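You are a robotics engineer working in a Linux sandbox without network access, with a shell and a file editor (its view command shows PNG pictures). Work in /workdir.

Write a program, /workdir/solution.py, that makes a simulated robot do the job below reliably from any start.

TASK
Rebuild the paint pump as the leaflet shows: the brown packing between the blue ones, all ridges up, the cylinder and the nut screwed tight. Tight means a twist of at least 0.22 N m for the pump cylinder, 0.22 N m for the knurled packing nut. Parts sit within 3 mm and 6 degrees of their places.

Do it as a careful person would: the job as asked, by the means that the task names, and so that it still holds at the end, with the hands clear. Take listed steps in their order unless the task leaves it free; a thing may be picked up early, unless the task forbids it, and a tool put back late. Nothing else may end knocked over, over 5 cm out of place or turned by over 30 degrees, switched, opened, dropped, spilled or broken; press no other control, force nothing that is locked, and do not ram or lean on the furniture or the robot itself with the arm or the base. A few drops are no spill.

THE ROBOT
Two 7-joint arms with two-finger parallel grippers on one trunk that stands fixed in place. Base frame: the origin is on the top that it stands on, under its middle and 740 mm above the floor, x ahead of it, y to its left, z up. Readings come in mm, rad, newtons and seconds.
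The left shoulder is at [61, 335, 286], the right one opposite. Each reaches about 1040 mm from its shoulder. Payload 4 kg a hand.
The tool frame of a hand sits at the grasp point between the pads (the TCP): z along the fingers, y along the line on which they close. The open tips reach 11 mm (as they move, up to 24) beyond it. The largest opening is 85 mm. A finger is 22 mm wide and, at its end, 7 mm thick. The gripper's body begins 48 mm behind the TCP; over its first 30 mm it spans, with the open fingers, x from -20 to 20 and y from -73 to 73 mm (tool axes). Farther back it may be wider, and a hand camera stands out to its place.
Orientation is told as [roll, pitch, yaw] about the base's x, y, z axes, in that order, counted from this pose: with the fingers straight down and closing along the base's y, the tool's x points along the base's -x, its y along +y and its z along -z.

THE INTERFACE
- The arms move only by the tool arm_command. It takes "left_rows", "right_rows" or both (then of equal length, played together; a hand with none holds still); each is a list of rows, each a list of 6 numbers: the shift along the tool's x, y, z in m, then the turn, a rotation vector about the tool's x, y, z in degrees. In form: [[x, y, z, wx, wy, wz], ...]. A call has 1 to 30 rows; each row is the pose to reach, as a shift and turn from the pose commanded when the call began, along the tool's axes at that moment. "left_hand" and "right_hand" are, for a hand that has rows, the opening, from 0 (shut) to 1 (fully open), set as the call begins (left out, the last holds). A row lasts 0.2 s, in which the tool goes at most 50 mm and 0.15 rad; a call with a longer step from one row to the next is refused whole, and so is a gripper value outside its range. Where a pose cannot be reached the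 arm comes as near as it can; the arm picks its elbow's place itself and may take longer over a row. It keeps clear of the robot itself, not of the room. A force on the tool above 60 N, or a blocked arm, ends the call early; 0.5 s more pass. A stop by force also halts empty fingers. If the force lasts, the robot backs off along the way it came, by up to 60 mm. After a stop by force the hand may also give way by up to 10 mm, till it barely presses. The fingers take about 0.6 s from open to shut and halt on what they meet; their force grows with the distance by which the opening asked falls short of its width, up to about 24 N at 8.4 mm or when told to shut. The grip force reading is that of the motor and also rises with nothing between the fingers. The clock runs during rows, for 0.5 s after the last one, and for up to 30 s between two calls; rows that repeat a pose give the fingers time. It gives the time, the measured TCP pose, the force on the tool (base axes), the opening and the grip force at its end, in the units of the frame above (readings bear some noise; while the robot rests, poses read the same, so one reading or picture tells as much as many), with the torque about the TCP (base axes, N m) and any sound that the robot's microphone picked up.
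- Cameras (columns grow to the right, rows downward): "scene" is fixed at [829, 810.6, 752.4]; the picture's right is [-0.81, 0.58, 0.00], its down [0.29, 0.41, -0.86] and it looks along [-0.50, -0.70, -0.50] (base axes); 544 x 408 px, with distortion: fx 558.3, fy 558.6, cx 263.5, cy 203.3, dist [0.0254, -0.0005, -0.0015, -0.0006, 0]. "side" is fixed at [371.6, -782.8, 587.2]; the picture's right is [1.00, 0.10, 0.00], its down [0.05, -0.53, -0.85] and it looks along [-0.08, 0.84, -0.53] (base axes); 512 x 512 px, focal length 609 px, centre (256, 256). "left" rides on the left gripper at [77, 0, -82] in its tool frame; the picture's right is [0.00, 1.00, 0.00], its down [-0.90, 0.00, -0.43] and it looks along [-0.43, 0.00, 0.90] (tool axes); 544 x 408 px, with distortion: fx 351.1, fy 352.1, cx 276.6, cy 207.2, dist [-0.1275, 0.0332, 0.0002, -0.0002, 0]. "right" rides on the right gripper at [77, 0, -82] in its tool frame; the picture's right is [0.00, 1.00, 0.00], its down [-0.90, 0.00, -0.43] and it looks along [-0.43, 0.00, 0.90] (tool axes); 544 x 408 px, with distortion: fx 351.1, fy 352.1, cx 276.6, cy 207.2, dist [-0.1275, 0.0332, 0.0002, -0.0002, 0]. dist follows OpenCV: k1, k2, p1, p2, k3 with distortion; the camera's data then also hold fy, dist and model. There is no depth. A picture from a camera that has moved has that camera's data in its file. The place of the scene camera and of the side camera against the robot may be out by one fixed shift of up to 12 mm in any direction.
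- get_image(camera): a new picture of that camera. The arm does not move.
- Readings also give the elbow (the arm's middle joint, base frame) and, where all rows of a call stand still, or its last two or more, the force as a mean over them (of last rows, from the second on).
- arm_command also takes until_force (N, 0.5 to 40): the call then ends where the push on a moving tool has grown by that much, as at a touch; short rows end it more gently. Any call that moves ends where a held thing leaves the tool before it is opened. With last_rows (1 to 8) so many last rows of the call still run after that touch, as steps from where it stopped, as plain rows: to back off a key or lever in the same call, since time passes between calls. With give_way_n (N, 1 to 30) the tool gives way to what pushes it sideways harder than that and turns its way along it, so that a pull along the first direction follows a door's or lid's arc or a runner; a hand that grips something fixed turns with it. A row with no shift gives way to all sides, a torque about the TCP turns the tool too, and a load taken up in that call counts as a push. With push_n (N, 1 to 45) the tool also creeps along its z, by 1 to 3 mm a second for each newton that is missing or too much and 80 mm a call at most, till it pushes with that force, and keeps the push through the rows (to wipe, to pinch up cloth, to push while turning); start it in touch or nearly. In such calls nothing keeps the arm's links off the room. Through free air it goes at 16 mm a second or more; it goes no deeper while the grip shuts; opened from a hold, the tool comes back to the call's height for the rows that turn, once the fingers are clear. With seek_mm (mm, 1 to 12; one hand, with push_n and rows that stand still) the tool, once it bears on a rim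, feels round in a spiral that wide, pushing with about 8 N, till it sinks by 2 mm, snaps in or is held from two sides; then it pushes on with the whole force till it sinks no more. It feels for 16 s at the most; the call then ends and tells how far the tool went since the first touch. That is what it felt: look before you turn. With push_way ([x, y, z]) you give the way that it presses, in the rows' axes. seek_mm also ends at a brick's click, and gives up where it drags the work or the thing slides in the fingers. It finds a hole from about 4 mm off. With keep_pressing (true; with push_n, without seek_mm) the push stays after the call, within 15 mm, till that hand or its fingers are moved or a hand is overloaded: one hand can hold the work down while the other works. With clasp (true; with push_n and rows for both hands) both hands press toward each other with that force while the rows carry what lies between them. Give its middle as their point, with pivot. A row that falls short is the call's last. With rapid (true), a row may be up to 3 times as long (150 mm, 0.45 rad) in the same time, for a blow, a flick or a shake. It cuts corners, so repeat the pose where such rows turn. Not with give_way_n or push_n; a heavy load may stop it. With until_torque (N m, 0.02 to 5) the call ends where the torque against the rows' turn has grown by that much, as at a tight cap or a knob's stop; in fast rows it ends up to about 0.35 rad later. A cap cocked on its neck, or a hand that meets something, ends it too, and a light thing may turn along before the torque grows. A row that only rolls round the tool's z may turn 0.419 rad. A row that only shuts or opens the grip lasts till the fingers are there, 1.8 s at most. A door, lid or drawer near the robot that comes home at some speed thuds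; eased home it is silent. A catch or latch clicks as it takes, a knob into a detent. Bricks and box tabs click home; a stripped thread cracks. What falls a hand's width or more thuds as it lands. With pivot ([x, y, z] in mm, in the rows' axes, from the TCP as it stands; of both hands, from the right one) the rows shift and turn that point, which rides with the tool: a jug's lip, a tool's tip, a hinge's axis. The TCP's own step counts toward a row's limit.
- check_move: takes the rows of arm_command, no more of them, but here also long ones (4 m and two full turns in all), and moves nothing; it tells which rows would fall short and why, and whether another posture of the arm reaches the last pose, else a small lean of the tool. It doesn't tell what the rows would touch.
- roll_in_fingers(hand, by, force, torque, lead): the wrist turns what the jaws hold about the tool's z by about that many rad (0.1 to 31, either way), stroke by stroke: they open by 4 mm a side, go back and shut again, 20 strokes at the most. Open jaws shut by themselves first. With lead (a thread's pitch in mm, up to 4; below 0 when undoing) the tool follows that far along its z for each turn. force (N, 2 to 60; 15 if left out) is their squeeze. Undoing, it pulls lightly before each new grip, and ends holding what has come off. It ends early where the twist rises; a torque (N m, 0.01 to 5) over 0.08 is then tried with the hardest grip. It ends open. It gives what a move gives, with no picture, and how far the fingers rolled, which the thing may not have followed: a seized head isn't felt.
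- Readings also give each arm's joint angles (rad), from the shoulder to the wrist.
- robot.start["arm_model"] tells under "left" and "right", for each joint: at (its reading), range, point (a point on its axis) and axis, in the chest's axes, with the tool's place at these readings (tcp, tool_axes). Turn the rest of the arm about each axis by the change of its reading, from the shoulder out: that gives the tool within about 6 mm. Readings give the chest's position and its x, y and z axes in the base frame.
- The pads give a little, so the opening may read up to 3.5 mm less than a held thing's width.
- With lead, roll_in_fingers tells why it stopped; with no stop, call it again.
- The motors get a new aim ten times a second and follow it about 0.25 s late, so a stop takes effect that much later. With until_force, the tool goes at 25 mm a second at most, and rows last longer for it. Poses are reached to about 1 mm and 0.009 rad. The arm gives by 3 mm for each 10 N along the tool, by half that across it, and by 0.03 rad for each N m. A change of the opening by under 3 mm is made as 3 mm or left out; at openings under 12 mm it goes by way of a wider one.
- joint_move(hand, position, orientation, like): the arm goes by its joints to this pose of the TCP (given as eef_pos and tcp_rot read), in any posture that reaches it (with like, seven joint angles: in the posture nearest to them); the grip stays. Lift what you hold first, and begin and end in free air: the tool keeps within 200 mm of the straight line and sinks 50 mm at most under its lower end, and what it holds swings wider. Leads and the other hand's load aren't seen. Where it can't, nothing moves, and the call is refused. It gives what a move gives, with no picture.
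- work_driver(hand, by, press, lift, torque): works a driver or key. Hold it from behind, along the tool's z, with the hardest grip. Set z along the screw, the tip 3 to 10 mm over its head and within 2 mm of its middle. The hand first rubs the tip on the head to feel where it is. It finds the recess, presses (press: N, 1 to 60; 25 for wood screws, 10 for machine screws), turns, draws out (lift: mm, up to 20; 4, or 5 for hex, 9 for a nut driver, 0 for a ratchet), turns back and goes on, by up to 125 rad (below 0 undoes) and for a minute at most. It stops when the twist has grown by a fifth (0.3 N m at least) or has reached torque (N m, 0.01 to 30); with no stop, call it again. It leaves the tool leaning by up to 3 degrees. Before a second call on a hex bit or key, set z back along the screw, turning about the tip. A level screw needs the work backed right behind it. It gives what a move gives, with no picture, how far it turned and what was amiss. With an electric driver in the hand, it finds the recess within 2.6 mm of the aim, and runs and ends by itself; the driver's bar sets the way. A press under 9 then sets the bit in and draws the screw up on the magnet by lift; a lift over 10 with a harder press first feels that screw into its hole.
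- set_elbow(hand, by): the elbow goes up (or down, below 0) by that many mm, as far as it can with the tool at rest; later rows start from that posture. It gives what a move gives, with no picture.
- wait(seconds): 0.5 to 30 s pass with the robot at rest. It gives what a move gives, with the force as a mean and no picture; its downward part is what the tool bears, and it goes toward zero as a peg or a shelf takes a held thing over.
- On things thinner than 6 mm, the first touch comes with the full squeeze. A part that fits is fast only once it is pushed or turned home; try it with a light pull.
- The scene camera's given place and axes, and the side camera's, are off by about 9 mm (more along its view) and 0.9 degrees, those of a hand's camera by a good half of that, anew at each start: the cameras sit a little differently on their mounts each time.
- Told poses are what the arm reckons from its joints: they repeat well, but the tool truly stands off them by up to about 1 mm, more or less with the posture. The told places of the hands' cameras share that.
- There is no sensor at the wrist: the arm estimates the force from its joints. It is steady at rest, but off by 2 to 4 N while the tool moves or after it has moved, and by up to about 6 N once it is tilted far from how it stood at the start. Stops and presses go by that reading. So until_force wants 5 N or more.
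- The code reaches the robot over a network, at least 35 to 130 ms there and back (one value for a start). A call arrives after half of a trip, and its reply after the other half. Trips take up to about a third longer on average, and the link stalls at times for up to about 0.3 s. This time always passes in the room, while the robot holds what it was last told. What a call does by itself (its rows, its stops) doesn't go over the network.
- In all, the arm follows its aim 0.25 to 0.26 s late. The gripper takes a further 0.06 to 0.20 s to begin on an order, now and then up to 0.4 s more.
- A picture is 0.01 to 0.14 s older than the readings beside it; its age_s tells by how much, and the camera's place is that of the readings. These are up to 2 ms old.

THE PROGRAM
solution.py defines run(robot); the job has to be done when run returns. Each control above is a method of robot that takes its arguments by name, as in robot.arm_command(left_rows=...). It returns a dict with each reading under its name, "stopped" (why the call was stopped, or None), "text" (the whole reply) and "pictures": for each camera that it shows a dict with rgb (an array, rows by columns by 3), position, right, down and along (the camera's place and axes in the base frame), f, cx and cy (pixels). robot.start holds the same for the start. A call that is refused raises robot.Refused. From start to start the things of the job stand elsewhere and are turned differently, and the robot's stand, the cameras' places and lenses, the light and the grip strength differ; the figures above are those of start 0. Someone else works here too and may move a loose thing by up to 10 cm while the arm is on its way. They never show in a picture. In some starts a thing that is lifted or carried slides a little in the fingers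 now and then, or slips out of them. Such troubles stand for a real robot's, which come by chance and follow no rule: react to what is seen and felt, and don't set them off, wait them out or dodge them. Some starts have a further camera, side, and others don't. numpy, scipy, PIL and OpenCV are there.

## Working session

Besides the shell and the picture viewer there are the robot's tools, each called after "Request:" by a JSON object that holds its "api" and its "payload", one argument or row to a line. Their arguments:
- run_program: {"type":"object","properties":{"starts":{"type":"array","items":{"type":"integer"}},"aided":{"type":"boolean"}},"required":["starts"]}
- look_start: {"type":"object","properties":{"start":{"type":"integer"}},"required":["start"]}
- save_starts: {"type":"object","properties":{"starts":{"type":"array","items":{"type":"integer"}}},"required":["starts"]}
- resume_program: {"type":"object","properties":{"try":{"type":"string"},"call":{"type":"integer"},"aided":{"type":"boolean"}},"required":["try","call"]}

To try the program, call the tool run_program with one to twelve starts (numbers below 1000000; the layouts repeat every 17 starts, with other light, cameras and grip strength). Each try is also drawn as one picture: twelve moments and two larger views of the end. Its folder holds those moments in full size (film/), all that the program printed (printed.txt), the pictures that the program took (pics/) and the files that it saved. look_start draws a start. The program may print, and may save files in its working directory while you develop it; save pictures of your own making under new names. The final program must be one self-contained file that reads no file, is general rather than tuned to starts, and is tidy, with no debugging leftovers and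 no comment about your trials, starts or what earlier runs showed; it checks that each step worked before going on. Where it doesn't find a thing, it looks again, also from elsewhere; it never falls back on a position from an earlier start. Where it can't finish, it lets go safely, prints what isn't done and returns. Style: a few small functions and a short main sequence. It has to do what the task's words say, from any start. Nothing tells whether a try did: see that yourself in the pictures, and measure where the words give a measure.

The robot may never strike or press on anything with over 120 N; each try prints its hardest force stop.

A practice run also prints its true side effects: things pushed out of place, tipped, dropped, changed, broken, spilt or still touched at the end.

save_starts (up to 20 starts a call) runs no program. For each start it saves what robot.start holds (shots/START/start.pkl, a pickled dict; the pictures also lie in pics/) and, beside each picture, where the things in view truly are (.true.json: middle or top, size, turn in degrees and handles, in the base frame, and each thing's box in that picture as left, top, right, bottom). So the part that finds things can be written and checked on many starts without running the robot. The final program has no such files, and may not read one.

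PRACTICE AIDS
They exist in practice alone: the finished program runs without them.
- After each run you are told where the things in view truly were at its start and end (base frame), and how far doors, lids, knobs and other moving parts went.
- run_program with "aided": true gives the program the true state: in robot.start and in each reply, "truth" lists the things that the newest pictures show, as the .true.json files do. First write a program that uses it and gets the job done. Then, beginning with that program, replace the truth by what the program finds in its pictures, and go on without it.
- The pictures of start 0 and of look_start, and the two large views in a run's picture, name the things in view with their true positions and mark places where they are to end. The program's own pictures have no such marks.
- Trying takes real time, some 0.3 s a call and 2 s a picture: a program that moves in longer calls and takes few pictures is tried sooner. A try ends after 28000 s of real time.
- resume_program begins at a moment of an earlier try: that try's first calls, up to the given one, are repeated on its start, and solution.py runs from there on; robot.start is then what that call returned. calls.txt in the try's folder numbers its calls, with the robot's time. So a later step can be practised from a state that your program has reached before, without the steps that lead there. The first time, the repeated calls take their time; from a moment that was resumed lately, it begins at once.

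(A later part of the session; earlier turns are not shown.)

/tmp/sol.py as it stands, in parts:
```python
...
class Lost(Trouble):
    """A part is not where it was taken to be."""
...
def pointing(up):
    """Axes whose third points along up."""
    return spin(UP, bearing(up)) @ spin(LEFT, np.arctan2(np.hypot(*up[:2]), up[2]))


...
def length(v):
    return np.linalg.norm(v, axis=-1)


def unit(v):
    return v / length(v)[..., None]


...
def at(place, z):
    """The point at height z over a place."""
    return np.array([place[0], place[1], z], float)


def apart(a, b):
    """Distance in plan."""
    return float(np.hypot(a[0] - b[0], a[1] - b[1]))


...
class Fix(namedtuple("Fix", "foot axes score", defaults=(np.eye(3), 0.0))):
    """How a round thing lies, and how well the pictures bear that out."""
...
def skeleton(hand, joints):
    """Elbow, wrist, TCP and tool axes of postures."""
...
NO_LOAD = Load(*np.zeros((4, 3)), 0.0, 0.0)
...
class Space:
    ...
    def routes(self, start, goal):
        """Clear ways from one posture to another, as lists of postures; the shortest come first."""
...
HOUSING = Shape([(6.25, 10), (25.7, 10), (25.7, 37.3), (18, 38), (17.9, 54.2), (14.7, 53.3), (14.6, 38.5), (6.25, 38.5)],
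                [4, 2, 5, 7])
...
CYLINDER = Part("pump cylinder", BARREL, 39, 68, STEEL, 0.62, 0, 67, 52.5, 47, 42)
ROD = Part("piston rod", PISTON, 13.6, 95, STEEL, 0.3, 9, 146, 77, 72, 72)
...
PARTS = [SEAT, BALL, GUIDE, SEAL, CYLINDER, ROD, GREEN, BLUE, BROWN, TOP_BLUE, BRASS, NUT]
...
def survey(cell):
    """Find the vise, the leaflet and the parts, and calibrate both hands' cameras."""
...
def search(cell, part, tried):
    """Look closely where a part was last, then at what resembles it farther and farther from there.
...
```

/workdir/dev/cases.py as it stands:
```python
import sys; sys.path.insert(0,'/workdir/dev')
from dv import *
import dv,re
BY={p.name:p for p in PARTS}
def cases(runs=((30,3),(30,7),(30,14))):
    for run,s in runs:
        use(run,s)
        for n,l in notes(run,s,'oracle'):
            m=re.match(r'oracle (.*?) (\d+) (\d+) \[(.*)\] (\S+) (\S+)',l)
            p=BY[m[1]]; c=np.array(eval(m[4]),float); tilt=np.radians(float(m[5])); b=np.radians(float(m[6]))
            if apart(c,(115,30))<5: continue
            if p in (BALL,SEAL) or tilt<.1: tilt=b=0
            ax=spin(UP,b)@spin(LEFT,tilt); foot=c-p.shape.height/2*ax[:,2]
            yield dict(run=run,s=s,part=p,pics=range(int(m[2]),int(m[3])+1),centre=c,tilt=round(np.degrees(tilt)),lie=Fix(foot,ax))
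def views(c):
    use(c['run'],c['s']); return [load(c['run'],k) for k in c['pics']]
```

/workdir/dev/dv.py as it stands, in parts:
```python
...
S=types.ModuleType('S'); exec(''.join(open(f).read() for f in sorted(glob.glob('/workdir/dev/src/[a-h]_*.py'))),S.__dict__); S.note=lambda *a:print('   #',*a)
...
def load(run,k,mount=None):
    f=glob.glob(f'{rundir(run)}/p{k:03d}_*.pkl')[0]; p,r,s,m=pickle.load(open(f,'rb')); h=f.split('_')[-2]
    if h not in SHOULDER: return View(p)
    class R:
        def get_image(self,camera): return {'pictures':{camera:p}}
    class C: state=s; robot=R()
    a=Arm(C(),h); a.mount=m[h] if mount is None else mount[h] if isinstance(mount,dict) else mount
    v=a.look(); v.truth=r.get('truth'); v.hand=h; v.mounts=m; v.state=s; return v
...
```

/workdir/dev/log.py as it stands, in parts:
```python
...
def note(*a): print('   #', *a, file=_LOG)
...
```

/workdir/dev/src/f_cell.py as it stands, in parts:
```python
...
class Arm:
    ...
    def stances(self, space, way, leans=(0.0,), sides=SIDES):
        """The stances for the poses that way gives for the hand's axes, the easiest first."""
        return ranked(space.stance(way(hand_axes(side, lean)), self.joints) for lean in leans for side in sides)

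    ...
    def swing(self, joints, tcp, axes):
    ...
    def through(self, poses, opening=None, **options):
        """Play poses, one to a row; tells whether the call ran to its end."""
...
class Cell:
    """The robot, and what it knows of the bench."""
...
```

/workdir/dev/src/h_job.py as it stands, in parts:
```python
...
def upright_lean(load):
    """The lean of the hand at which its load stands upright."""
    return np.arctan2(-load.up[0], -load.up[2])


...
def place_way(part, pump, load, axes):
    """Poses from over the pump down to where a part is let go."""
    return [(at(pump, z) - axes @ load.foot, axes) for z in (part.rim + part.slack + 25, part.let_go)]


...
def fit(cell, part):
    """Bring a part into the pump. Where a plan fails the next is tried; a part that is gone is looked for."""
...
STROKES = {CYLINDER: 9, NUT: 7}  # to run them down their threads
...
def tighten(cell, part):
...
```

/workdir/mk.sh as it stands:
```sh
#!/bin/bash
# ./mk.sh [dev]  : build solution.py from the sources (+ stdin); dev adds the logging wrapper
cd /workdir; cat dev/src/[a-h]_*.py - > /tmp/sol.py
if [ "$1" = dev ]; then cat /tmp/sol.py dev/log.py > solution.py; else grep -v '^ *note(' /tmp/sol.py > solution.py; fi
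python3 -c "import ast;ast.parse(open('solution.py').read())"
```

View /tmp/a.png

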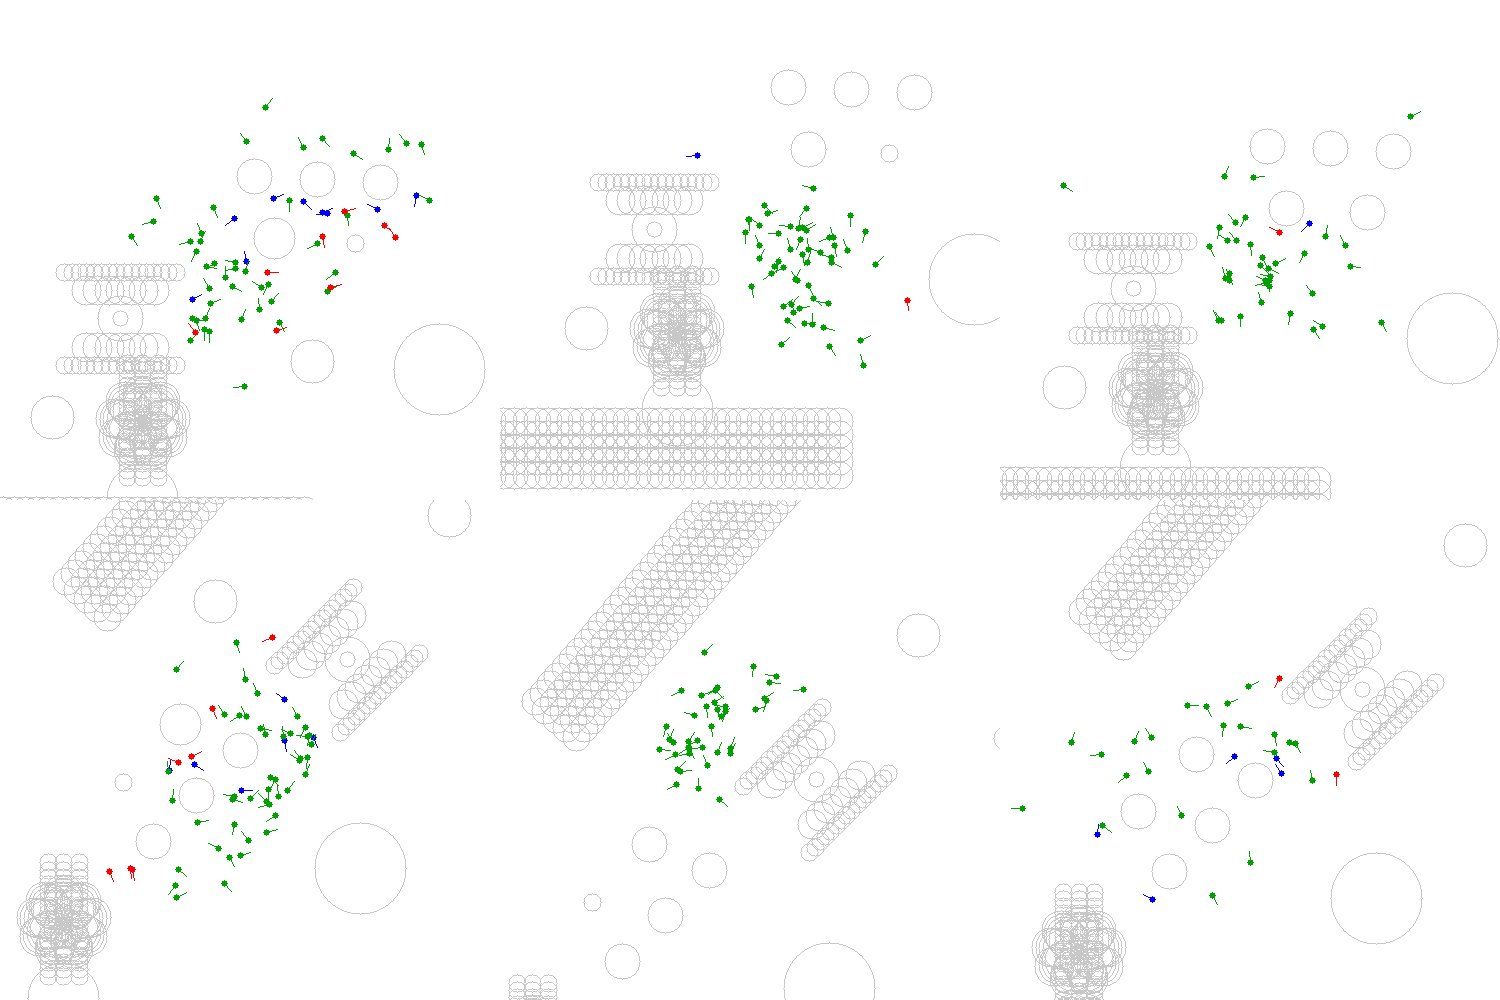

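```bash
cd /workdir && cat > /tmp/s.py <<'E'
import sys,time; sys.path.insert(0,'/workdir/dev')
from cases import *
allc=list(cases())
class C: pass
for i in (26,27,39,42,48,30,32,55,24,46)[int(sys.argv[1])::2]:
    c=allc[i]; vs=views(c); p=c['part']
    S.look_over=lambda cell,point,d: vs[:3] if d==300 else vs[-3:] if apart(point,c['centre'])<40 else []
    cell=C(); cell.laid={}; cell.loose={p:Fix(at(c['centre']+[60,0,0],0),pointing(-c['lie'].up))}
    print(i,p.name,c['centre'],c['lie'].up); t=time.time()
    try: search(cell,p,[])
    except Trouble as e: print(e)
    print('   time',round(time.time()-t))
E
(timeout 500 python3 -u /tmp/s.py 0 > /tmp/t0 2>&1 & timeout 500 python3 -u /tmp/s.py 1 > /tmp/t1 2>&1; wait); cat /tmp/t0 /tmp/t1 | grep -v "0 \[.*0.0 0.0" | cut -c1-150 | head -70
cat > dev/x_drop.py <<'E'

_RNG=np.random.default_rng()
_DROP={}
_place=place
def place(arm,part):
    if not _DROP.pop(part,0): return _place(arm,part)
    space=arm.space(part.opening,without=[HOUSING])
    goal=arm.stances(space,lambda axes:place_way(part,arm.pump,arm.load,axes),[upright_lean(arm.load)])[0]
    route=[arm.joints]+next(arm.space().routes(arm.joints,goal.joints))
    s=_RNG.uniform(0.05,0.9)*(len(route)-1); k=int(s); q=route[k]+(s-k)*(route[k+1]-route[k])
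    for w in route[1:k+1]+[q]: arm.swing(w,*skeleton(arm.hand,w)[2:])
    tcp,axes=arm.aim; step=unit(at(goal.tcp-tcp,0))*_RNG.uniform(0,12)
    note('DROP',part.name,(tcp+axes@arm.load.foot).round(),round(length(step)))
    arm.load=NO_LOAD
    arm.through([(tcp+k*step,axes) for k in (1,2,3)],part.width+_RNG.uniform(3,9))
    raise Lost('dropped on purpose')
def run(robot):
    cell=Cell(robot); survey(cell); bad=0
    for p in PARTS: _DROP[p]=_RNG.uniform()<_SHARE
    for part in PARTS:
        try:
            fit(cell,part)
            if part in STROKES: tighten(cell,part)
        except Trouble as e:
            print('!!',part.name,e); note('!!',e); bad+=1; cell.loose.pop(part,0)
            if bad>1 or part in (CYLINDER,ROD): return
_SHARE=0.6
E
```

```text
26 ball guide [115.  88.  12.] [ 0. -0. -1.]
   # wide ball guide [175.  88.  10.] [([115.0, 88.0, 12.0], np.float64(0.93))] 19
   # close ball guide [115.  88.  12.] 0.93 3 [115.56  88.15  11.68] 0.0 0.88 0.88
   # ends ball guide [-1.07, -1.95, -1.05] -0.06639584 [25, 24, 25]
   # found ball guide [115.56  88.15  11.5 ] [ 0. -0. -1.]
   time 22
39 lower blue packing [ 279. -129.    2.] [0. 0. 1.]
   # close lower blue packing [ 339. -129.   -2.] 0.0 0 [ 339.  -129.    -1.8] 3.14 0 0.0
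   # wide lower blue packing [ 339. -129.   10.] [([280.0, -128.0, 4.0], np.float64(0.99))] 6
   # close lower blue packing [ 280. -128.    4.] 0.99 3 [ 279.28 -128.69    3.36] 0.0 1.0 1.0
   # ends lower blue packing [-0.43, -0.56, -0.39] 0.7014767 [25, 25, 25]
   # found lower blue packing [ 279.28 -128.69    1.8 ] [0. 0. 1.]
   time 17
48 valve seat [254. -27.  14.] [ 0.73 -0.68  0.  ]
   # close valve seat [312. -25.  -0.] 0.0 0 [311.92 -25.06  -0.  ] 1.57 0 0.0
   # wide valve seat [314. -27.  10.] [([254.0, -28.0, 14.0], np.float64(0.54))] 6
   # close valve seat [254. -28.  14.] 0.54 3 [253.77 -27.73  13.84] 1.57 0.6 0.6
   # close valve seat [ 261. -149.    5.] 0.52 0 [253.77 -27.73  13.84] 1.57 0.6 0.6
   # found valve seat [253.77 -27.73  13.88] [-0.74  0.67  0.  ]
   time 14
32 piston rod [242. -15.   9.] [ 0.47 -0.88 -0.03]
   # close piston rod [273.  39.   2.] 0.0 0 [273.38  38.83   2.13] 1.54 0 0.0
   # wide piston rod [302. -15.  10.] [([243.0, -15.0, 8.0], np.float64(0.46))] 5
   # close piston rod [243. -15.   8.] 0.46 3 [243.24 -15.46   6.93] 1.59 0.58 0.58
   # found piston rod [243.24 -15.46   9.31] [ 0.49 -0.87 -0.02]
   time 50
24 valve ball [212. -14.   8.] [0. 0. 1.]
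   # close valve ball [272. -14.  -8.] 0.0 0 [272. -14.  -8.] 3.14 0 0.0
   # wide valve ball [272. -14.  10.] [([212.0, -14.0, 9.0], np.float64(0.88))] 9
   # close valve ball [212. -14.   9.] 0.88 3 [210.92 -14.39   8.72] 0.0 0.74 0.74
   # found valve ball [210.92 -14.39   8.  ] [-0. -0.  1.]
   time 3
27 ball guide [170.  75.  14.] [-0.71  0.71  0.  ]
   # close ball guide [238.  67.  -0.] 0.0 0 [238.13  66.87  -0.  ] 1.57 0 0.0
   # wide ball guide [230.  75.  10.] [([170.0, 75.0, 15.0], np.float64(0.72))] 15
   # close ball guide [170.  75.  15.] 0.72 3 [170.32  74.72  13.96] 1.56 0.75 0.75
   # found ball guide [170.32  74.72  13.92] [ 0.71 -0.7   0.01]
   time 23
42 upper blue packing [ 195. -480.    2.] [-0. -0. -1.]
   # wide upper blue packing [ 255. -480.   10.] [([195.0, -480.0, 3.0], np.float64(0.98))] 9
   # close upper blue packing [ 195. -480.    3.] 0.98 3 [ 195.11 -479.75    4.38] 0.0 1.01 1.01
   # ends upper blue packing [-0.27, -0.34, -0.37] -0.22059838 [14, 1, 14]
   # found upper blue packing [ 195.11 -479.75    1.8 ] [ 0. -0. -1.]
   time 17
30 pump cylinder [173.  82.  22.] [ 0.26 -0.96 -0.07]
   # close pump cylinder [220. 132.   4.] 0.0 0 [219.57 132.11   3.63] 1.5 0 0.0
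   # wide pump cylinder [233.  82.  10.] [([173.0, 84.0, 24.0], np.float64(0.49))] 3
   # close pump cylinder [173.  84.  24.] 0.49 3 [172.68  82.94  21.2 ] 1.66 0.48 0.48
   # wide pump cylinder [433.  82.  10.] [] 0
   # wide pump cylinder [333. 255.  10.] [] 0
   # found pump cylinder [172.68  82.94  22.43] [ 0.26 -0.96 -0.09]
   time 87
55 black seal [258. -24.   2.] [0. 0. 1.]
   # close black seal [318. -24.  -2.] 0.0 0 [318. -24.  -2.] 3.14 0 0.0
   # wide black seal [318. -24.  10.] [([257.0, -23.0, 4.0], np.float64(0.58))] 6
   # close black seal [257. -23.   4.] 0.58 3 [258.5  -24.3    1.55] 0.0 0.72 0.72
   # found black seal [258.5 -24.3   2. ] [-0.  0.  1.]
   time 5
46 packing nut [ 157. -411.   25.] [-0.26 -0.97  0.  ]
   # close packing nut [ 220. -398.   -0.] 0.0 0 [ 220.36 -398.44   -0.  ] 1.57 0 0.0
   # wide packing nut [ 217. -411.   10.] [([157.0, -411.0, 24.0], np.float64(0.7))] 6
   # close packing nut [ 157. -411.   24.] 0.7 3 [ 157.51 -410.55   24.83] 1.63 0.66 0.66
   # found packing nut [ 157.51 -410.55   25.25] [-0.27 -0.96 -0.06]
   time 30
```

```bash
cd /workdir && ./mk.sh dev < dev/x_drop.py
```

```text
(no output)
```

Request:
{"api": "run_program", "payload": {
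  "starts": [0,3,9,14],
  "aided": true
}}

```text
start 0: the program ran to its end; ended at 2138 s after 1063 calls; force stops 0; side effects: none; picture: runs/031_start0/film.png
truly, at the start (base frame, mm): valve seat middle [306.0, -144.0, 22.0], turned 80.0 degrees; valve ball middle [294.0, -213.0, 26.0], turned 80.0 degrees; ball guide middle [282.0, -282.0, 21.0], turned 80.0 degrees; black seal middle [235.0, -157.0, 21.0], turned 80.0 degrees; piston rod middle [217.0, -245.0, 70.0], turned 80.0 degrees; green gland middle [302.0, 171.0, 22.0], turned 87.0 degrees; blue packing middle [224.0, 45.0, 21.0], turned 87.0 degrees; brown packing middle [298.0, 106.0, 21.0], turned 87.0 degrees; blue packing middle [228.0, 110.0, 21.0], turned 87.0 degrees; brass gland middle [232.0, 174.0, 23.0], turned 87.0 degrees; pump cylinder middle [-21.0, -145.0, 52.0], turned 69.0 degrees; knurled packing nut middle [48.0, 109.0, 13.0], turned 65.0 degrees; packing board middle [263.0, 108.0, 11.0], turned 87.0 degrees; valve parts board middle [260.0, -207.0, 15.0], turned 80.0 degrees
truly, at the end (base frame, mm): valve seat middle [178.0, -98.0, 8.0], turned -99.0 degrees; valve ball middle [115.0, -70.0, 46.0], turned 41.0 degrees; ball guide middle [115.0, -69.0, 50.0], turned 13.0 degrees; black seal middle [101.0, -126.0, 21.0], turned 158.0 degrees; piston rod middle [217.0, -245.0, 70.0], turned 80.0 degrees; green gland middle [302.0, 171.0, 22.0], turned 87.0 degrees; blue packing middle [224.0, 45.0, 21.0], turned 87.0 degrees; brown packing middle [298.0, 106.0, 21.0], turned 87.0 degrees; blue packing middle [228.0, 110.0, 21.0], turned 87.0 degrees; brass gland middle [232.0, 174.0, 23.0], turned 87.0 degrees; pump cylinder middle [115.0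, -70.0, 99.0], turned 142.0 degrees; knurled packing nut middle [48.0, 109.0, 13.0], turned 65.0 degrees; packing board middle [263.0, 108.0, 11.0], turned 87.0 degrees; valve parts board middle [260.0, -207.0, 15.0], turned 80.0 degrees; leaflet middle [-182.0, 3.0, 133.0], turned 92.0 degrees
Looking again: dropped on purpose.
Looking again: dropped on purpose.
!! black seal the black seal is not to be found
Looking again: dropped on purpose.
Trying another way: the pump cylinder does not go in.
Trying another way: the pump cylinder does not go in.
Trying another way: the pump cylinder does not go in.
Trying another way: the pump cylinder does not go in.
Trying another way: the pump cylinder does not go in.
Trying another way: the pump cylinder does not go in.
!! pump cylinder the pump cylinder is not both down and tight

start 3: the program ran to its end; ended at 4994 s after 1733 calls; force stops 0; side effects: none; picture: runs/031_start3/film.png
truly, at the start (base frame, mm): valve seat middle [135.0, -234.0, 22.0], turned -39.0 degrees; valve ball middle [80.0, -190.0, 26.0], turned -39.0 degrees; ball guide middle [26.0, -146.0, 21.0], turned -39.0 degrees; black seal middle [158.0, -166.0, 21.0], turned -39.0 degrees; piston rod middle [89.0, -108.0, 70.0], turned -39.0 degrees; green gland middle [412.0, -603.0, 22.0], turned -38.0 degrees; blue packing middle [352.0, -468.0, 21.0], turned -38.0 degrees; brown packing middle [361.0, -563.0, 21.0], turned -38.0 degrees; blue packing middle [404.0, -508.0, 21.0], turned -38.0 degrees; brass gland middle [455.0, -548.0, 23.0], turned -38.0 degrees; pump cylinder middle [313.0, -151.0, 52.0], turned -28.0 degrees; knurled packing nut middle [518.0, -347.0, 13.0], turned -62.0 degrees; leaflet middle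 [427.0, -31.0, 133.0], turned -50.0 degrees; packing board middle [382.0, -536.0, 11.0], turned -38.0 degrees
truly, at the end (base frame, mm): valve seat middle [226.0, -203.0, 7.0], turned -125.0 degrees; valve ball middle [294.0, -315.0, 46.0], turned -7.0 degrees; ball guide middle [294.0, -315.0, 50.0], turned -160.0 degrees; black seal middle [292.0, -315.0, 40.0], turned -47.0 degrees; piston rod middle [294.0, -315.0, 133.0], turned -30.0 degrees; green gland middle [342.0, -395.0, 3.0], turned -54.0 degrees; blue packing middle [293.0, -314.0, 127.0], turned -84.0 degrees; brown packing middle [293.0, -315.0, 131.0], turned 3.0 degrees; blue packing middle [294.0, -314.0, 136.0], turned -11.0 degrees; brass gland middle [437.0, -482.0, 10.0], turned -46.0 degrees; pump cylinder middle [293.0, -315.0, 94.0], turned 3.0 degrees; knurled packing nut middle [518.0, -347.0, 13.0], turned -62.0 degrees; leaflet middle [428.0, -30.0, 133.0], turned -50.0 degrees; packing board middle [382.0, -536.0, 11.0], turned -38.0 degrees; valve parts board middle [107.0, -165.0, 15.0], turned -38.0 degrees
Looking again: the fingers missed the valve seat.
Looking again: dropped on purpose.
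Looking again: no hand can take the valve seat where it seems to lie.
Looking again: dropped on purpose.
Looking again: dropped on purpose.
Looking again: dropped on purpose.
Looking again: the fingers missed the green gland.
Looking again: the fingers missed the green gland.
Looking again: the fingers missed the green gland.
Looking again: the fingers missed the green gland.
!! green gland the green gland is not to be found
Looking again: dropped on purpose.
Looking again: the fingers missed the brass gland.
Looking again: the fingers missed the brass gland.
Looking again: the fingers missed the brass gland.
Looking again: the brass gland is not where it was.
Looking again: the brass gland is not where it was.
Looking again: the brass gland is not where it was.
Looking again: the fingers missed the brass gland.
Trying another way: the right arm finds no clear way.
Looking again: the brass gland is not where it was.
!! brass gland the brass gland is not to be found

start 9: the program ran to its end; ended at 8361 s after 2755 calls; force stops 0; side effects: pm ball on the floor; picture: runs/031_start9/film.png
truly, at the start (base frame, mm): valve seat middle [191.0, -196.0, 22.0], turned -44.0 degrees; valve ball middle [141.0, -148.0, 26.0], turned -44.0 degrees; ball guide middle [90.0, -100.0, 21.0], turned -44.0 degrees; black seal middle [220.0, -130.0, 21.0], turned -44.0 degrees; piston rod middle [156.0, -66.0, 70.0], turned -44.0 degrees; green gland middle [410.0, -654.0, 22.0], turned -33.0 degrees; blue packing middle [338.0, -525.0, 21.0], turned -33.0 degrees; brown packing middle [355.0, -619.0, 21.0], turned -33.0 degrees; blue packing middle [392.0, -560.0, 21.0], turned -33.0 degrees; brass gland middle [447.0, -595.0, 23.0], turned -33.0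 degrees; pump cylinder middle [357.0, -169.0, 52.0], turned -38.0 degrees; knurled packing nut middle [452.0, -429.0, 13.0], turned -18.0 degrees; packing board middle [374.0, -589.0, 11.0], turned -33.0 degrees; leaflet middle [549.0, -120.0, 133.0], turned -41.0 degrees
truly, at the end (base frame, mm): valve seat middle [294.0, -315.0, 41.0], turned -45.0 degrees; valve ball middle [-1213.0, 451.0, -732.0], turned 4.0 degrees; ball guide middle [293.0, -314.0, 56.0], turned -44.0 degrees; black seal middle [294.0, -314.0, 40.0], turned -58.0 degrees; piston rod middle [294.0, -315.0, 133.0], turned -103.0 degrees; green gland middle [294.0, -314.0, 127.0], turned 3.0 degrees; blue packing middle [294.0, -315.0, 132.0], turned 76.0 degrees; brown packing middle [294.0, -315.0, 136.0], turned 18.0 degrees; blue packing middle [294.0, -315.0, 141.0], turned 128.0 degrees; brass gland middle [294.0, -315.0, 146.0], turned -11.0 degrees; pump cylinder middle [293.0, -315.0, 94.0], turned -61.0 degrees; knurled packing nut middle [419.0, -412.0, 13.0], turned 91.0 degrees; packing board middle [374.0, -589.0, 11.0], turned -33.0 degrees; leaflet middle [551.0, -119.0, 133.0], turned -42.0 degrees; valve parts board middle [165.0, -123.0, 15.0], turned -44.0 degrees
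Looking again: dropped on purpose.
Looking again: no hand can take the valve ball where it seems to lie.
Looking again: no hand can take the valve ball where it seems to lie.
Looking again: no hand can take the valve ball where it seems to lie.
Looking again: no hand can take the valve ball where it seems to lie.
Looking again: no hand can take the valve ball where it seems to lie.
Looking again: the valve ball is not where it was.
Looking again: the fingers missed the valve ball.
Looking again: the valve ball is not where it was.
Looking again: the fingers missed the valve ball.
Looking again: the fingers missed the valve ball.
Looking again: the fingers missed the valve ball.
Looking again: no hand can take the valve ball where it seems to lie.
Looking again: the fingers missed the valve ball.
Looking again: the valve ball is not where it was.
Looking again: the fingers missed the valve ball.
!! valve ball the valve ball can't be brought into the pump
Looking again: dropped on purpose.
Trying another way: the right arm finds no clear way.
Trying another way: the right arm finds no clear way.
Trying another way: the right arm finds no clear way.
Looking again: dropped on purpose.
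Looking again: dropped on purpose.
Looking again: dropped on purpose.
Looking again: the fingers missed the brown packing.
Looking again: dropped on purpose.
Looking again: dropped on purpose.
Looking again: the part slipped out of the right hand.
!! packing nut the packing nut can't be brought into the pump

start 14: the program ran to its end; ended at 1155 s after 509 calls; force stops 0; side effects: none; picture: runs/031_start14/film.png
truly, at the start (base frame, mm): valve seat middle [262.0, -147.0, 22.0], turned 99.0 degrees; valve ball middle [273.0, -216.0, 26.0], turned 99.0 degrees; ball guide middle [284.0, -286.0, 21.0], turned 99.0 degrees; black seal middle [199.0, -183.0, 21.0], turned 99.0 degrees; piston rod middle [211.0, -272.0, 70.0], turned 99.0 degrees; green gland middle [248.0, 279.0, 22.0], turned 109.0 degrees; blue packing middle [223.0, 134.0, 21.0], turned 109.0 degrees; brown packing middle [269.0, 218.0, 21.0], turned 109.0 degrees; blue packing middle [202.0, 195.0, 21.0], turned 109.0 degrees; brass gland middle [181.0, 257.0, 23.0], turned 109.0 degrees; pump cylinder middle [48.0, -162.0, 52.0], turned 107.0 degrees; knurled packing nut middle [-30.0, 120.0, 13.0], turned 69.0 degrees; packing board middle [235.0, 207.0, 11.0], turned 109.0 degrees; valve parts board middle [238.0, -222.0, 15.0], turned 99.0 degrees
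truly, at the end (base frame, mm): valve ball middle [115.0, 30.0, 49.0], turned 114.0 degrees; ball guide middle [115.0, 30.0, 56.0], turned 84.0 degrees; black seal middle [115.0, 29.0, 40.0], turned -126.0 degrees; piston rod middle [115.0, 30.0, 133.0], turned 160.0 degrees; green gland middle [115.0, 30.0, 127.0], turned 104.0 degrees; brown packing middle [115.0, 29.0, 136.0], turned 126.0 degrees; brass gland middle [115.0, 30.0, 146.0], turned 110.0 degrees; pump cylinder middle [115.0, 30.0, 94.0], turned 92.0 degrees; knurled packing nut middle [115.0, 30.0, 150.0], turned 48.0 degrees; packing board middle [235.0, 207.0, 11.0], turned 109.0 degrees; valve parts board middle [238.0, -222.0, 15.0], turned 99.0 degrees; leaflet middle [-196.0, 162.0, 133.0], turned 91.0 degrees
Looking again: dropped on purpose.
Looking again: dropped on purpose.
Looking again: dropped on purpose.
Looking again: dropped on purpose.
Looking again: dropped on purpose.
```

```bash
cd /workdir; python3 dev/story.py 31 0 seat seal | grep -v REFUSED | sed 's/np.float64//g' | cut -c1-170 | head -60
```

```text
   fit valve seat after call 35 | 
   spot [ 307.31 -142.88 19. ] [-0.6 1.2 -0. ] 0.66 0.84 | p16 [306, -144, 22]t0
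   spot [ 307.49 -143.49 19. ] [ 0.2 -0.6 -0. ] 0.76 0.83 | p17 [306, -144, 22]t0
   DROP [134. -83. 86.] 10 | 
   inspect [-0.56 -3.05 0. ] 0.55 0.98 | p18 [178, -98, 8]t158
   inspect [ 2.46 -1.67 0. ] 0.65 1.0 | p19 [178, -98, 8]t158
   fit black seal after call 92 | 
   spot [ 236.29 -155.91 19. ] [-0.2 0.4 0. ] 0.93 1.0 | p29 [235, -157, 21]t0
   spot [ 236.46 -155.9 19. ] [0.2 0. 0. ] 0.94 1.0 | p30 [235, -157, 21]t0
   DROP [133. -88. 101.] 6 | 
   inspect [ 1.58 -2.7 0. ] 0.49 0.12 | p31 [118, -92, 43]t72
   inspect [2.86 0.25 0. ] 0.52 0.03 | p32 [118, -92, 43]t72
   inspect [-3.09 -0.18 0. ] 0.59 0.16 | p33 [118, -92, 43]t72
   close [122. -76. 2.] 0.0 0 [121.5 -75.8 2. ] 0.0 0 0.0 | p35 [118, -92, 43]t72
   wide [122. -76. 10.] [] 0 | p38 [118, -92, 43]t72
   wide [322. -76. 10.] [] 0 | p41 [118, -92, 43]t72
   wide [222. 97. 10.] [] 0 | p44 [118, -92, 43]t72
   wide [22. 97. 10.] [] 0 | p47 [118, -92, 43]t72
   wide [-78. -76. 10.] [] 0 | p49 [118, -92, 43]t72
   wide [ 21. -249. 10.] [] 0 | p52 [118, -92, 43]t72
   wide [ 221. -249. 10.] [] 0 | p55 [118, -92, 43]t72
   wide [502. -76. 10.] [] 0 | p58 [118, -92, 43]t72
   wide [429. 148. 10.] [] 0 | p61 [118, -92, 43]t72
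   wide [239. 286. 10.] [] 0 | p64 [118, -92, 43]t72
   wide [ 4. 286. 10.] [] 0 | p66 [118, -92, 43]t72
   wide [-186. 148. 10.] [] 0 | p69 [118, -92, 43]t72
   wide [-258. -76. 10.] [] 0 | 
   wide [-186. -299. 10.] [] 0 | p72 [118, -92, 43]t72
   wide [ 4. -437. 10.] [] 0 | p75 [118, -92, 43]t72
   wide [ 239. -437. 10.] [] 0 | p78 [118, -92, 43]t72
   wide [ 429. -299. 10.] [] 0 | p81 [118, -92, 43]t72
   !! the is not to be found | 
```

```bash
cd /workdir && python3 dev/story.py 31 3 seat green brass | grep -v REFUSED | sed 's/np.float64//g' | cut -c1-150 | head -150
```

```text
   fit valve seat after call 32 | 
   spot [ 134.21 -234.12 19. ] [-2.1 1. 0. ] 0.77 0.76 | p15 [135, -234, 22]t0
   spot [ 134.41 -234.44 19. ] [ 0.2 -0.3 -0. ] 0.84 0.76 | p16 [135, -234, 22]t0
39   138   92.4 arm_c l [132.2, -234.6, 46.8] [0.0, -0.12, -2.88] w 0.0 23.7 F [0.3, 0.6, 0.6] stopped in row 4 (left hand): the held thing left the t
   close [ 134. -234. 22.] 0.84 2 [ 149.69 -215.84 16.06] 0.46 0.63 0.63 | p18 [150, -216, 17]t23
   wide [ 134. -234. 10.] [([149.0, -215.0, 16.0], (0.77))] 12 | p21 [150, -216, 17]t23
   close [ 149. -215. 16.] 0.77 3 [ 149.76 -215.55 16.43] 0.39 0.79 0.79 | p24 [150, -216, 17]t23
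   found [ 149.76 -215.55 16.88] [0.21 0.32 0.93] | 
   spot [ 149.29 -216.59 14.24] [ 0.1 -0.1 -0. ] 0.78 0.97 | p25 [150, -216, 17]t23
   spot [ 149.28 -216.47 14.24] [-0. 0.1 -0. ] 0.74 0.91 | p26 [150, -216, 17]t23
   close [239. -67. 3.] 0.0 3 [240.88 -65.79 3.38] 0.0 0.87 0.87 | p29 [240, -66, 3]t0
   found [240.88 -65.79 2.85] [-0. -0. 1.] | 
   spot [240.44 -65.86 -0. ] [-0.4 -0.1 -0. ] 0.76 0.98 | p30 [240, -66, 3]t0
   spot [240.71 -66.19 -0. ] [ 0.3 -0.3 0. ] 0.77 0.99 | p31 [240, -66, 3]t0
   DROP [ 261. -235. 147.] 8 | 
96   316  229.0 arm_c l [269.1, -253.8, 173.1] [-0.07, 0.1, 1.28] w 36.4 0.0 F [-0.4, -0.7, -0.5] heard: thud
   close [ 269. -254. 3.] 0.0 3 [ 270.59 -291.54 16.72] 1.62 0.37 0.37 | p34 [226, -203, 8]t20
   wide [ 269. -254. 10.] [([226.0, -203.0, 7.0], (0.68))] 14 | p37 [226, -203, 8]t20
   close [ 226. -203. 7.] 0.68 3 [ 226.3 -202.64 7.41] 0.39 0.65 0.65 | p40 [226, -203, 8]t20
   close [ 268. -292. 21.] 0.67 3 [ 226.3 -202.64 7.41] 0.39 0.65 0.65 | p43 [226, -203, 8]t20
   close [ 298. -316. 42.] 0.54 3 [ 311.72 -344.36 11.82] 1.54 0.69 0.69 | p46 [226, -203, 8]t20
   found [ 311.72 -344.36 13.96] [-0.71 0.7 0.03] | 
   inspect [ 1.05 -1.14 0. ] 0.93 0.97 | p47 [226, -203, 8]t20
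   fit green gland after call 494 | 
   spot [ 411.29 -602.92 19. ] [ 0.1 0.6 -0. ] 0.86 0.82 | p142 [412, -603, 22]t0
   spot [ 411.16 -602.72 19. ] [-0.1 0.2 0. ] 0.88 0.77 | p143 [412, -603, 22]t0
   DROP [ 358. -378. 211.] 4 | 
505  2457 1445.6 arm_c r [349.7, -369.6, 231.8] [-0.01, -0.0, 2.38] w 31.2 0.1 F [-1.1, -1.4, -2.1] heard: thud
   close [ 350. -370. 2.] 0.0 3 [ 341.71 -394.77 2.95] 0.0 0.93 0.93 | p146 [342, -395, 3]t180
   ends [-0.34, -0.47, -0.46] -0.039449632 [29, 36, 31] | 
   found [ 341.71 -394.77 2. ] [-0. -0. -1.] | 
   spot [ 340.7 -395.01 4. ] [-1. -0.2 0. ] 0.86 0.63 | p147 [342, -395, 3]t180
   spot [ 339.34 -395.25 4. ] [-1.4 -0.2 0. ] 0.85 0.4 | p148 [342, -395, 3]t180
   close [ 339. -395. 2.] 0.85 3 [ 341.67 -394.81 2.87] 0.0 0.93 0.78 | p151 [342, -395, 3]t180
   ends [-0.42, -0.39, -0.38] -0.003418859 [32, 33, 24] | 
   found [ 341.67 -394.81 2. ] [-0. 0. -1.] | 
   spot [ 341.86 -393.75 4. ] [0.2 1.1 0. ] 0.84 0.59 | p152 [342, -395, 3]t180
   spot [ 342.2 -392.68 4. ] [0.3 1.1 0. ] 0.79 0.46 | p153 [342, -395, 3]t180
   close [ 342. -393. 2.] 0.79 3 [ 341.43 -394.98 3.06] 0.0 0.89 0.59 | p156 [342, -395, 3]t180
   wide [ 342. -393. 10.] [([342.0, -394.0, 3.0], (0.93))] 6 | p159 [342, -395, 3]t180
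   ends [-0.35, -0.38, -0.38] -0.01739882 [33, 32, 25] | 
   found [ 341.43 -394.98 2. ] [-0. 0. -1.] | 
   spot [ 341.52 -394.68 4. ] [0.1 0.3 0. ] 0.85 0.61 | p160 [342, -395, 3]t180
   spot [ 340.73 -395.28 4. ] [-0.8 -0.6 0. ] 0.86 0.38 | p161 [342, -395, 3]t180
   close [ 341. -395. 2.] 0.86 3 [ 341.69 -395.03 2.96] 0.0 0.93 0.48 | p164 [342, -395, 3]t180
   wide [ 341. -395. 10.] [([341.0, -395.0, 3.0], (0.93))] 6 | p167 [342, -395, 3]t180
   wide [ 541. -395. 10.] [] 0 | p170 [342, -395, 3]t180
   wide [ 441. -222. 10.] [] 0 | p173 [342, -395, 3]t180
   wide [ 241. -222. 10.] [] 0 | p176 [342, -395, 3]t180
   ends [-0.4, -0.38, -0.37] -0.0012040829 [32, 33, 25] | 
   found [ 341.69 -395.03 2. ] [-0. 0. -1.] | 
   spot [ 341.84 -393.83 4. ] [0.1 1.2 0. ] 0.83 0.58 | p177 [342, -395, 3]t180
   spot [ 342.14 -392.42 4. ] [0.3 1.4 0. ] 0.78 0.44 | p178 [342, -395, 3]t180
   close [ 342. -392. 2.] 0.78 3 [ 341.63 -394.88 3.01] 0.0 0.9 0.3 | p181 [342, -395, 3]t180
   wide [ 342. -392. 10.] [] 0 | p184 [342, -395, 3]t180
   wide [ 542. -392. 10.] [] 0 | p187 [342, -395, 3]t180
   wide [ 442. -219. 10.] [] 0 | p190 [342, -395, 3]t180
   wide [ 242. -219. 10.] [] 0 | p193 [342, -395, 3]t180
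   wide [ 142. -392. 10.] [] 0 | p196 [342, -395, 3]t180
   wide [ 242. -566. 10.] [] 0 | p199 [342, -395, 3]t180
   wide [ 442. -566. 10.] [] 0 | p202 [342, -395, 3]t180
   wide [ 722. -392. 10.] [] 0 | p205 [342, -395, 3]t180
   wide [ 650. -169. 10.] [] 0 | p207 [342, -395, 3]t180
   wide [460. -31. 10.] [] 0 | p211 [342, -395, 3]t180
   wide [225. -31. 10.] [] 0 | p214 [342, -395, 3]t180
   wide [ 35. -169. 10.] [] 0 | p217 [342, -395, 3]t180
   wide [ -38. -392. 10.] [] 0 | p220 [342, -395, 3]t180
   wide [ 35. -616. 10.] [] 0 | p223 [342, -395, 3]t180
   wide [ 225. -754. 10.] [] 0 | p226 [342, -395, 3]t180
   wide [ 460. -754. 10.] [] 0 | p229 [342, -395, 3]t180
   wide [ 650. -616. 10.] [] 0 | p232 [342, -395, 3]t180
   !! the is not to be found | 
   fit brass gland after call 812 | 
   spot [ 455.1 -548.01 19. ] [0.8 0.3 0. ] 0.78 0.83 | p248 [455, -548, 23]t0
   spot [ 454.9 -547.92 19. ] [-0.2 0.1 0. ] 0.85 0.8 | p249 [455, -548, 23]t0
   DROP [ 438. -483. 165.] 1 | 
823  3729 2300.9 arm_c r [437.3, -480.9, 188.0] [-0.0, 0.0, -3.03] w 31.2 0.0 F [0.9, -0.4, -2.0] heard: thud
   close [ 437. -481. 4.] 0.0 3 [ 434.96 -482.87 8.33] 0.43 0.65 0.65 | p252 [437, -483, 10]t32
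   wide [ 437. -481. 10.] [([436.0, -482.0, 7.0], (0.77))] 8 | p255 [437, -483, 10]t32
   close [ 372. -434. 16.] 0.45 3 [ 434.96 -482.87 8.33] 0.43 0.65 0.65 | p258 [437, -483, 10]t32
   close [ 478. -518. 14.] 0.39 3 [ 434.96 -482.87 8.33] 0.43 0.65 0.65 | p261 [437, -483, 10]t32
   ends [-1.97, -1.97, -0.48] 0.016757555 [16, 39, 54] | 
   found [ 434.96 -482.87 8.92] [0.3 0.29 0.91] | 
   spot [ 434.82 -483.62 5.73] [ 0.9 0.3 -0. ] 0.91 0.93 | p262 [437, -483, 10]t32
   spot [ 434.87 -483.42 5.73] [ 0.1 0.2 -0. ] 0.89 0.98 | p263 [437, -483, 10]t32
   close [ 436. -482. 9.] 0.89 3 [ 435.91 -482.62 7.54] 0.22 0.74 0.59 | p266 [437, -483, 10]t31
   wide [ 435. -483. 10.] [([437.0, -482.0, 9.0], (0.82))] 10 | p269 [437, -483, 10]t31
   close [ 457. -548. 11.] 0.55 3 [ 435.91 -482.62 7.54] 0.22 0.74 0.59 | p272 [437, -483, 10]t31
   close [ 438. -630. 33.] 0.43 3 [ 435.91 -482.62 7.54] 0.22 0.74 0.59 | p275 [437, -483, 10]t31
   close [ 372. -437. 16.] 0.38 3 [ 435.91 -482.62 7.54] 0.22 0.74 0.59 | p278 [437, -483, 10]t31
   ends [-2.28, -2.6, -2.29] 0.026554592 [16, 15, 27] | 
   found [ 435.91 -482.62 6.45] [0.21 0.05 0.98] | 
   spot [ 435.29 -482.11 3.04] [0.1 0.7 0. ] 0.87 0.92 | p279 [437, -483, 10]t31
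   spot [ 434.82 -482.27 3.04] [-0.5 -0.2 0. ] 0.85 0.9 | p280 [437, -483, 10]t31
   close [ 436. -482. 6.] 0.85 3 [ 436.01 -482.55 7.16] 0.22 0.75 0.45 | p283 [437, -482, 10]t31
   wide [ 435. -482. 10.] [([436.0, -482.0, 9.0], (0.81))] 11 | p286 [437, -482, 10]t31
   close [ 443. -624. 36.] 0.45 3 [ 436.01 -482.55 7.16] 0.22 0.75 0.45 | p289 [437, -482, 10]t31
   close [ 530. -363. 30.] 0.4 3 [ 436.01 -482.55 7.16] 0.22 0.75 0.45 | p292 [437, -482, 10]t31
   close [ 370. -437. 16.] 0.39 3 [ 436.01 -482.55 7.16] 0.22 0.75 0.45 | p295 [437, -482, 10]t31
   wide [ 635. -482. 10.] [([511.0, -332.0, 11.0], (0.46))] 1 | p298 [437, -482, 10]t31
   close [ 511. -332. 11.] 0.46 3 [ 436.01 -482.55 7.16] 0.22 0.75 0.45 | p301 [437, -482, 10]t31
   wide [ 535. -309. 10.] [([533.0, -359.0, 17.0], (0.38))] 1 | p304 [437, -482, 10]t31
   wide [ 335. -309. 10.] [([471.0, -201.0, 49.0], (0.39))] 1 | p307 [437, -482, 10]t31
   close [ 471. -201. 49.] 0.39 2 [ 436.01 -482.55 7.16] 0.22 0.75 0.45 | p311 [437, -482, 10]t31
   wide [ 235. -482. 10.] [([152.0, -525.0, 19.0], (0.47))] 2 | p314 [437, -482, 10]t31
   close [ 152. -525. 19.] 0.47 3 [ 436.01 -482.55 7.16] 0.22 0.75 0.45 | p317 [437, -482, 10]t31
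   close [ 318. -440. 11.] 0.41 3 [ 436.01 -482.55 7.16] 0.22 0.75 0.45 | p320 [437, -482, 10]t31
   ends [-2.22, -2.68, -2.42] -0.016260749 [16, 15, 27] | 
   found [ 436.01 -482.55 6.49] [0.22 0.05 0.98] | 
   spot [ 435.29 -482.91 3.07] [ 0. -0.2 0. ] 0.9 0.93 | p321 [437, -482, 10]t31
   spot [ 434.36 -483.77 3.07] [-0.9 -0.9 0. ] 0.8 0.98 | p322 [437, -482, 10]t31
   close [ 435. -484. 6.] 0.8 3 [ 437.01 -482.59 9.29] 0.53 0.86 0.41 | p325 [437, -482, 10]t30
   wide [ 434. -484. 10.] [([479.0, -518.0, 16.0], (0.46))] 2 | p328 [437, -482, 10]t30
   close [ 479. -518. 16.] 0.46 3 [ 437.01 -482.59 9.29] 0.53 0.86 0.41 | p331 [437, -482, 10]t30
   close [ 376. -438. 16.] 0.44 3 [ 437.01 -482.59 9.29] 0.53 0.86 0.41 | p334 [437, -482, 10]t30
   wide [ 634. -484. 10.] [([466.0, -606.0, 11.0], (0.43))] 1 | p337 [437, -482, 10]t30
   close [ 466. -606. 11.] 0.43 3 [ 452.12 -624.54 16.46] 1.43 0.43 0.43 | p340 [437, -482, 10]t30
   wide [ 534. -311. 10.] [([537.0, -355.0, 13.0], (0.4))] 2 | p343 [437, -482, 10]t30
   close [ 537. -355. 13.] 0.4 3 [ 452.12 -624.54 16.46] 1.43 0.43 0.43 | p346 [437, -482, 10]t30
   wide [ 334. -311. 10.] [([382.0, -441.0, 16.0], (0.5))] 8 | p349 [437, -482, 10]t30
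   close [ 477. -196. 31.] 0.45 0 [ 452.12 -624.54 16.46] 1.43 0.43 0.43 | p353 [437, -482, 10]t30
   close [ 217. -160. 15.] 0.43 3 [ 452.12 -624.54 16.46] 1.43 0.43 0.43 | p356 [437, -482, 10]t30
   wide [ 234. -484. 10.] [] 0 | p359 [437, -482, 10]t30
   wide [ 334. -657. 10.] [([412.0, -645.0, 15.0], (0.39))] 2 | p362 [437, -482, 10]t30
   close [ 412. -645. 15.] 0.39 3 [ 452.12 -624.54 16.46] 1.43 0.43 0.43 | p365 [437, -482, 10]t30
   found [ 452.12 -624.54 14.22] [ 0.78 -0.61 -0.14] | 
   spot [ 453.76 -638.54 14.7 ] [ 4.4 -16.1 -0. ] 0.22 0.69 | p366 [437, -482, 10]t30
1128  4936 3096.5 arm_c r [502.7, -664.3, 173.9] [0.0, -0.5, 2.48] w 36.4 0.1 F [-1.9, 1.7, -1.6] right hand out of reach, approached as far as the ar
   close [ 452. -625. 14.] 0.43 3 [ 467.04 -593.6 16.13] 1.66 0.35 0.35 | p369 [437, -482, 10]t30
   wide [ 449. -622. 10.] [([308.0, -565.0, 9.0], (0.4))] 1 | p372 [437, -482, 10]t30
   close [ 308. -565. 9.] 0.4 3 [ 467.04 -593.6 16.13] 1.66 0.35 0.35 | p375 [437, -482, 10]t30
   wide [ 649. -622. 10.] [([501.0, -561.0, 13.0], (0.44))] 2 | p378 [437, -482, 10]t30
   close [ 501. -561. 13.] 0.44 3 [ 467.04 -593.6 16.13] 1.66 0.35 0.35 | p381 [437, -482, 10]t30
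   wide [ 549. -449. 10.] [([456.0, -545.0, 4.0], (0.58))] 1 | p384 [437, -482, 10]t30
   close [ 456. -545. 4.] 0.58 3 [ 467.04 -593.6 16.13] 1.66 0.35 0.35 | p387 [437, -482, 10]t30
   wide [ 349. -449. 10.] [([456.0, -545.0, 14.0], (0.55))] 4 | p390 [437, -482, 10]t30
   close [ 377. -440. 16.] 0.41 3 [ 467.04 -593.6 16.13] 1.66 0.35 0.35 | p393 [437, -482, 10]t30
   close [ 397. -455. 21.] 0.39 3 [ 369.2 -431.98 18.61] 1.48 0.44 0.44 | p396 [437, -482, 10]t30
   wide [ 249. -622. 10.] [] 0 | p399 [437, -482, 10]t30
   wide [ 349. -796. 10.] [] 0 | p402 [437, -482, 10]t30
   found [ 369.2 -431.98 14.14] [ 0.61 0.79 -0.09] | 
   spot [ 356.94 -461.95 14.46] [-10.1 -27.2 0. ] 0.36 0.91 | p403 [437, -482, 10]t30
   close [ 369. -432. 14.] 0.44 3 [ 375.87 -447.13 13.45] 1.53 0.34 0.34 | p406 [437, -482, 10]t30
   wide [ 367. -435. 10.] [([455.0, -545.0, 10.0], (0.54))] 3 | p409 [437, -482, 10]t30
   close [ 455. -545. 10.] 0.54 3 [ 375.87 -447.13 13.45] 1.53 0.34 0.34 | p412 [437, -482, 10]t30
   close [ 412. -465. 16.] 0.42 3 [ 375.87 -447.13 13.45] 1.53 0.34 0.34 | p415 [437, -482, 10]t30
   close [ 368. -555. 19.] 0.4 3 [ 375.87 -447.13 13.45] 1.53 0.34 0.34 | p418 [437, -482, 10]t30
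   wide [ 567. -435. 10.] [([486.0, -529.0, 41.0], (0.41))] 1 | p421 [437, -482, 10]t30
   close [ 486. -529. 41.] 0.41 3 [ 493.17 -558.26 15.2 ] 1.47 0.38 0.38 | p424 [437, -482, 10]t30
   wide [ 467. -262. 10.] [([533.0, -335.0, 27.0], (0.38))] 1 | p427 [437, -482, 10]t30
```

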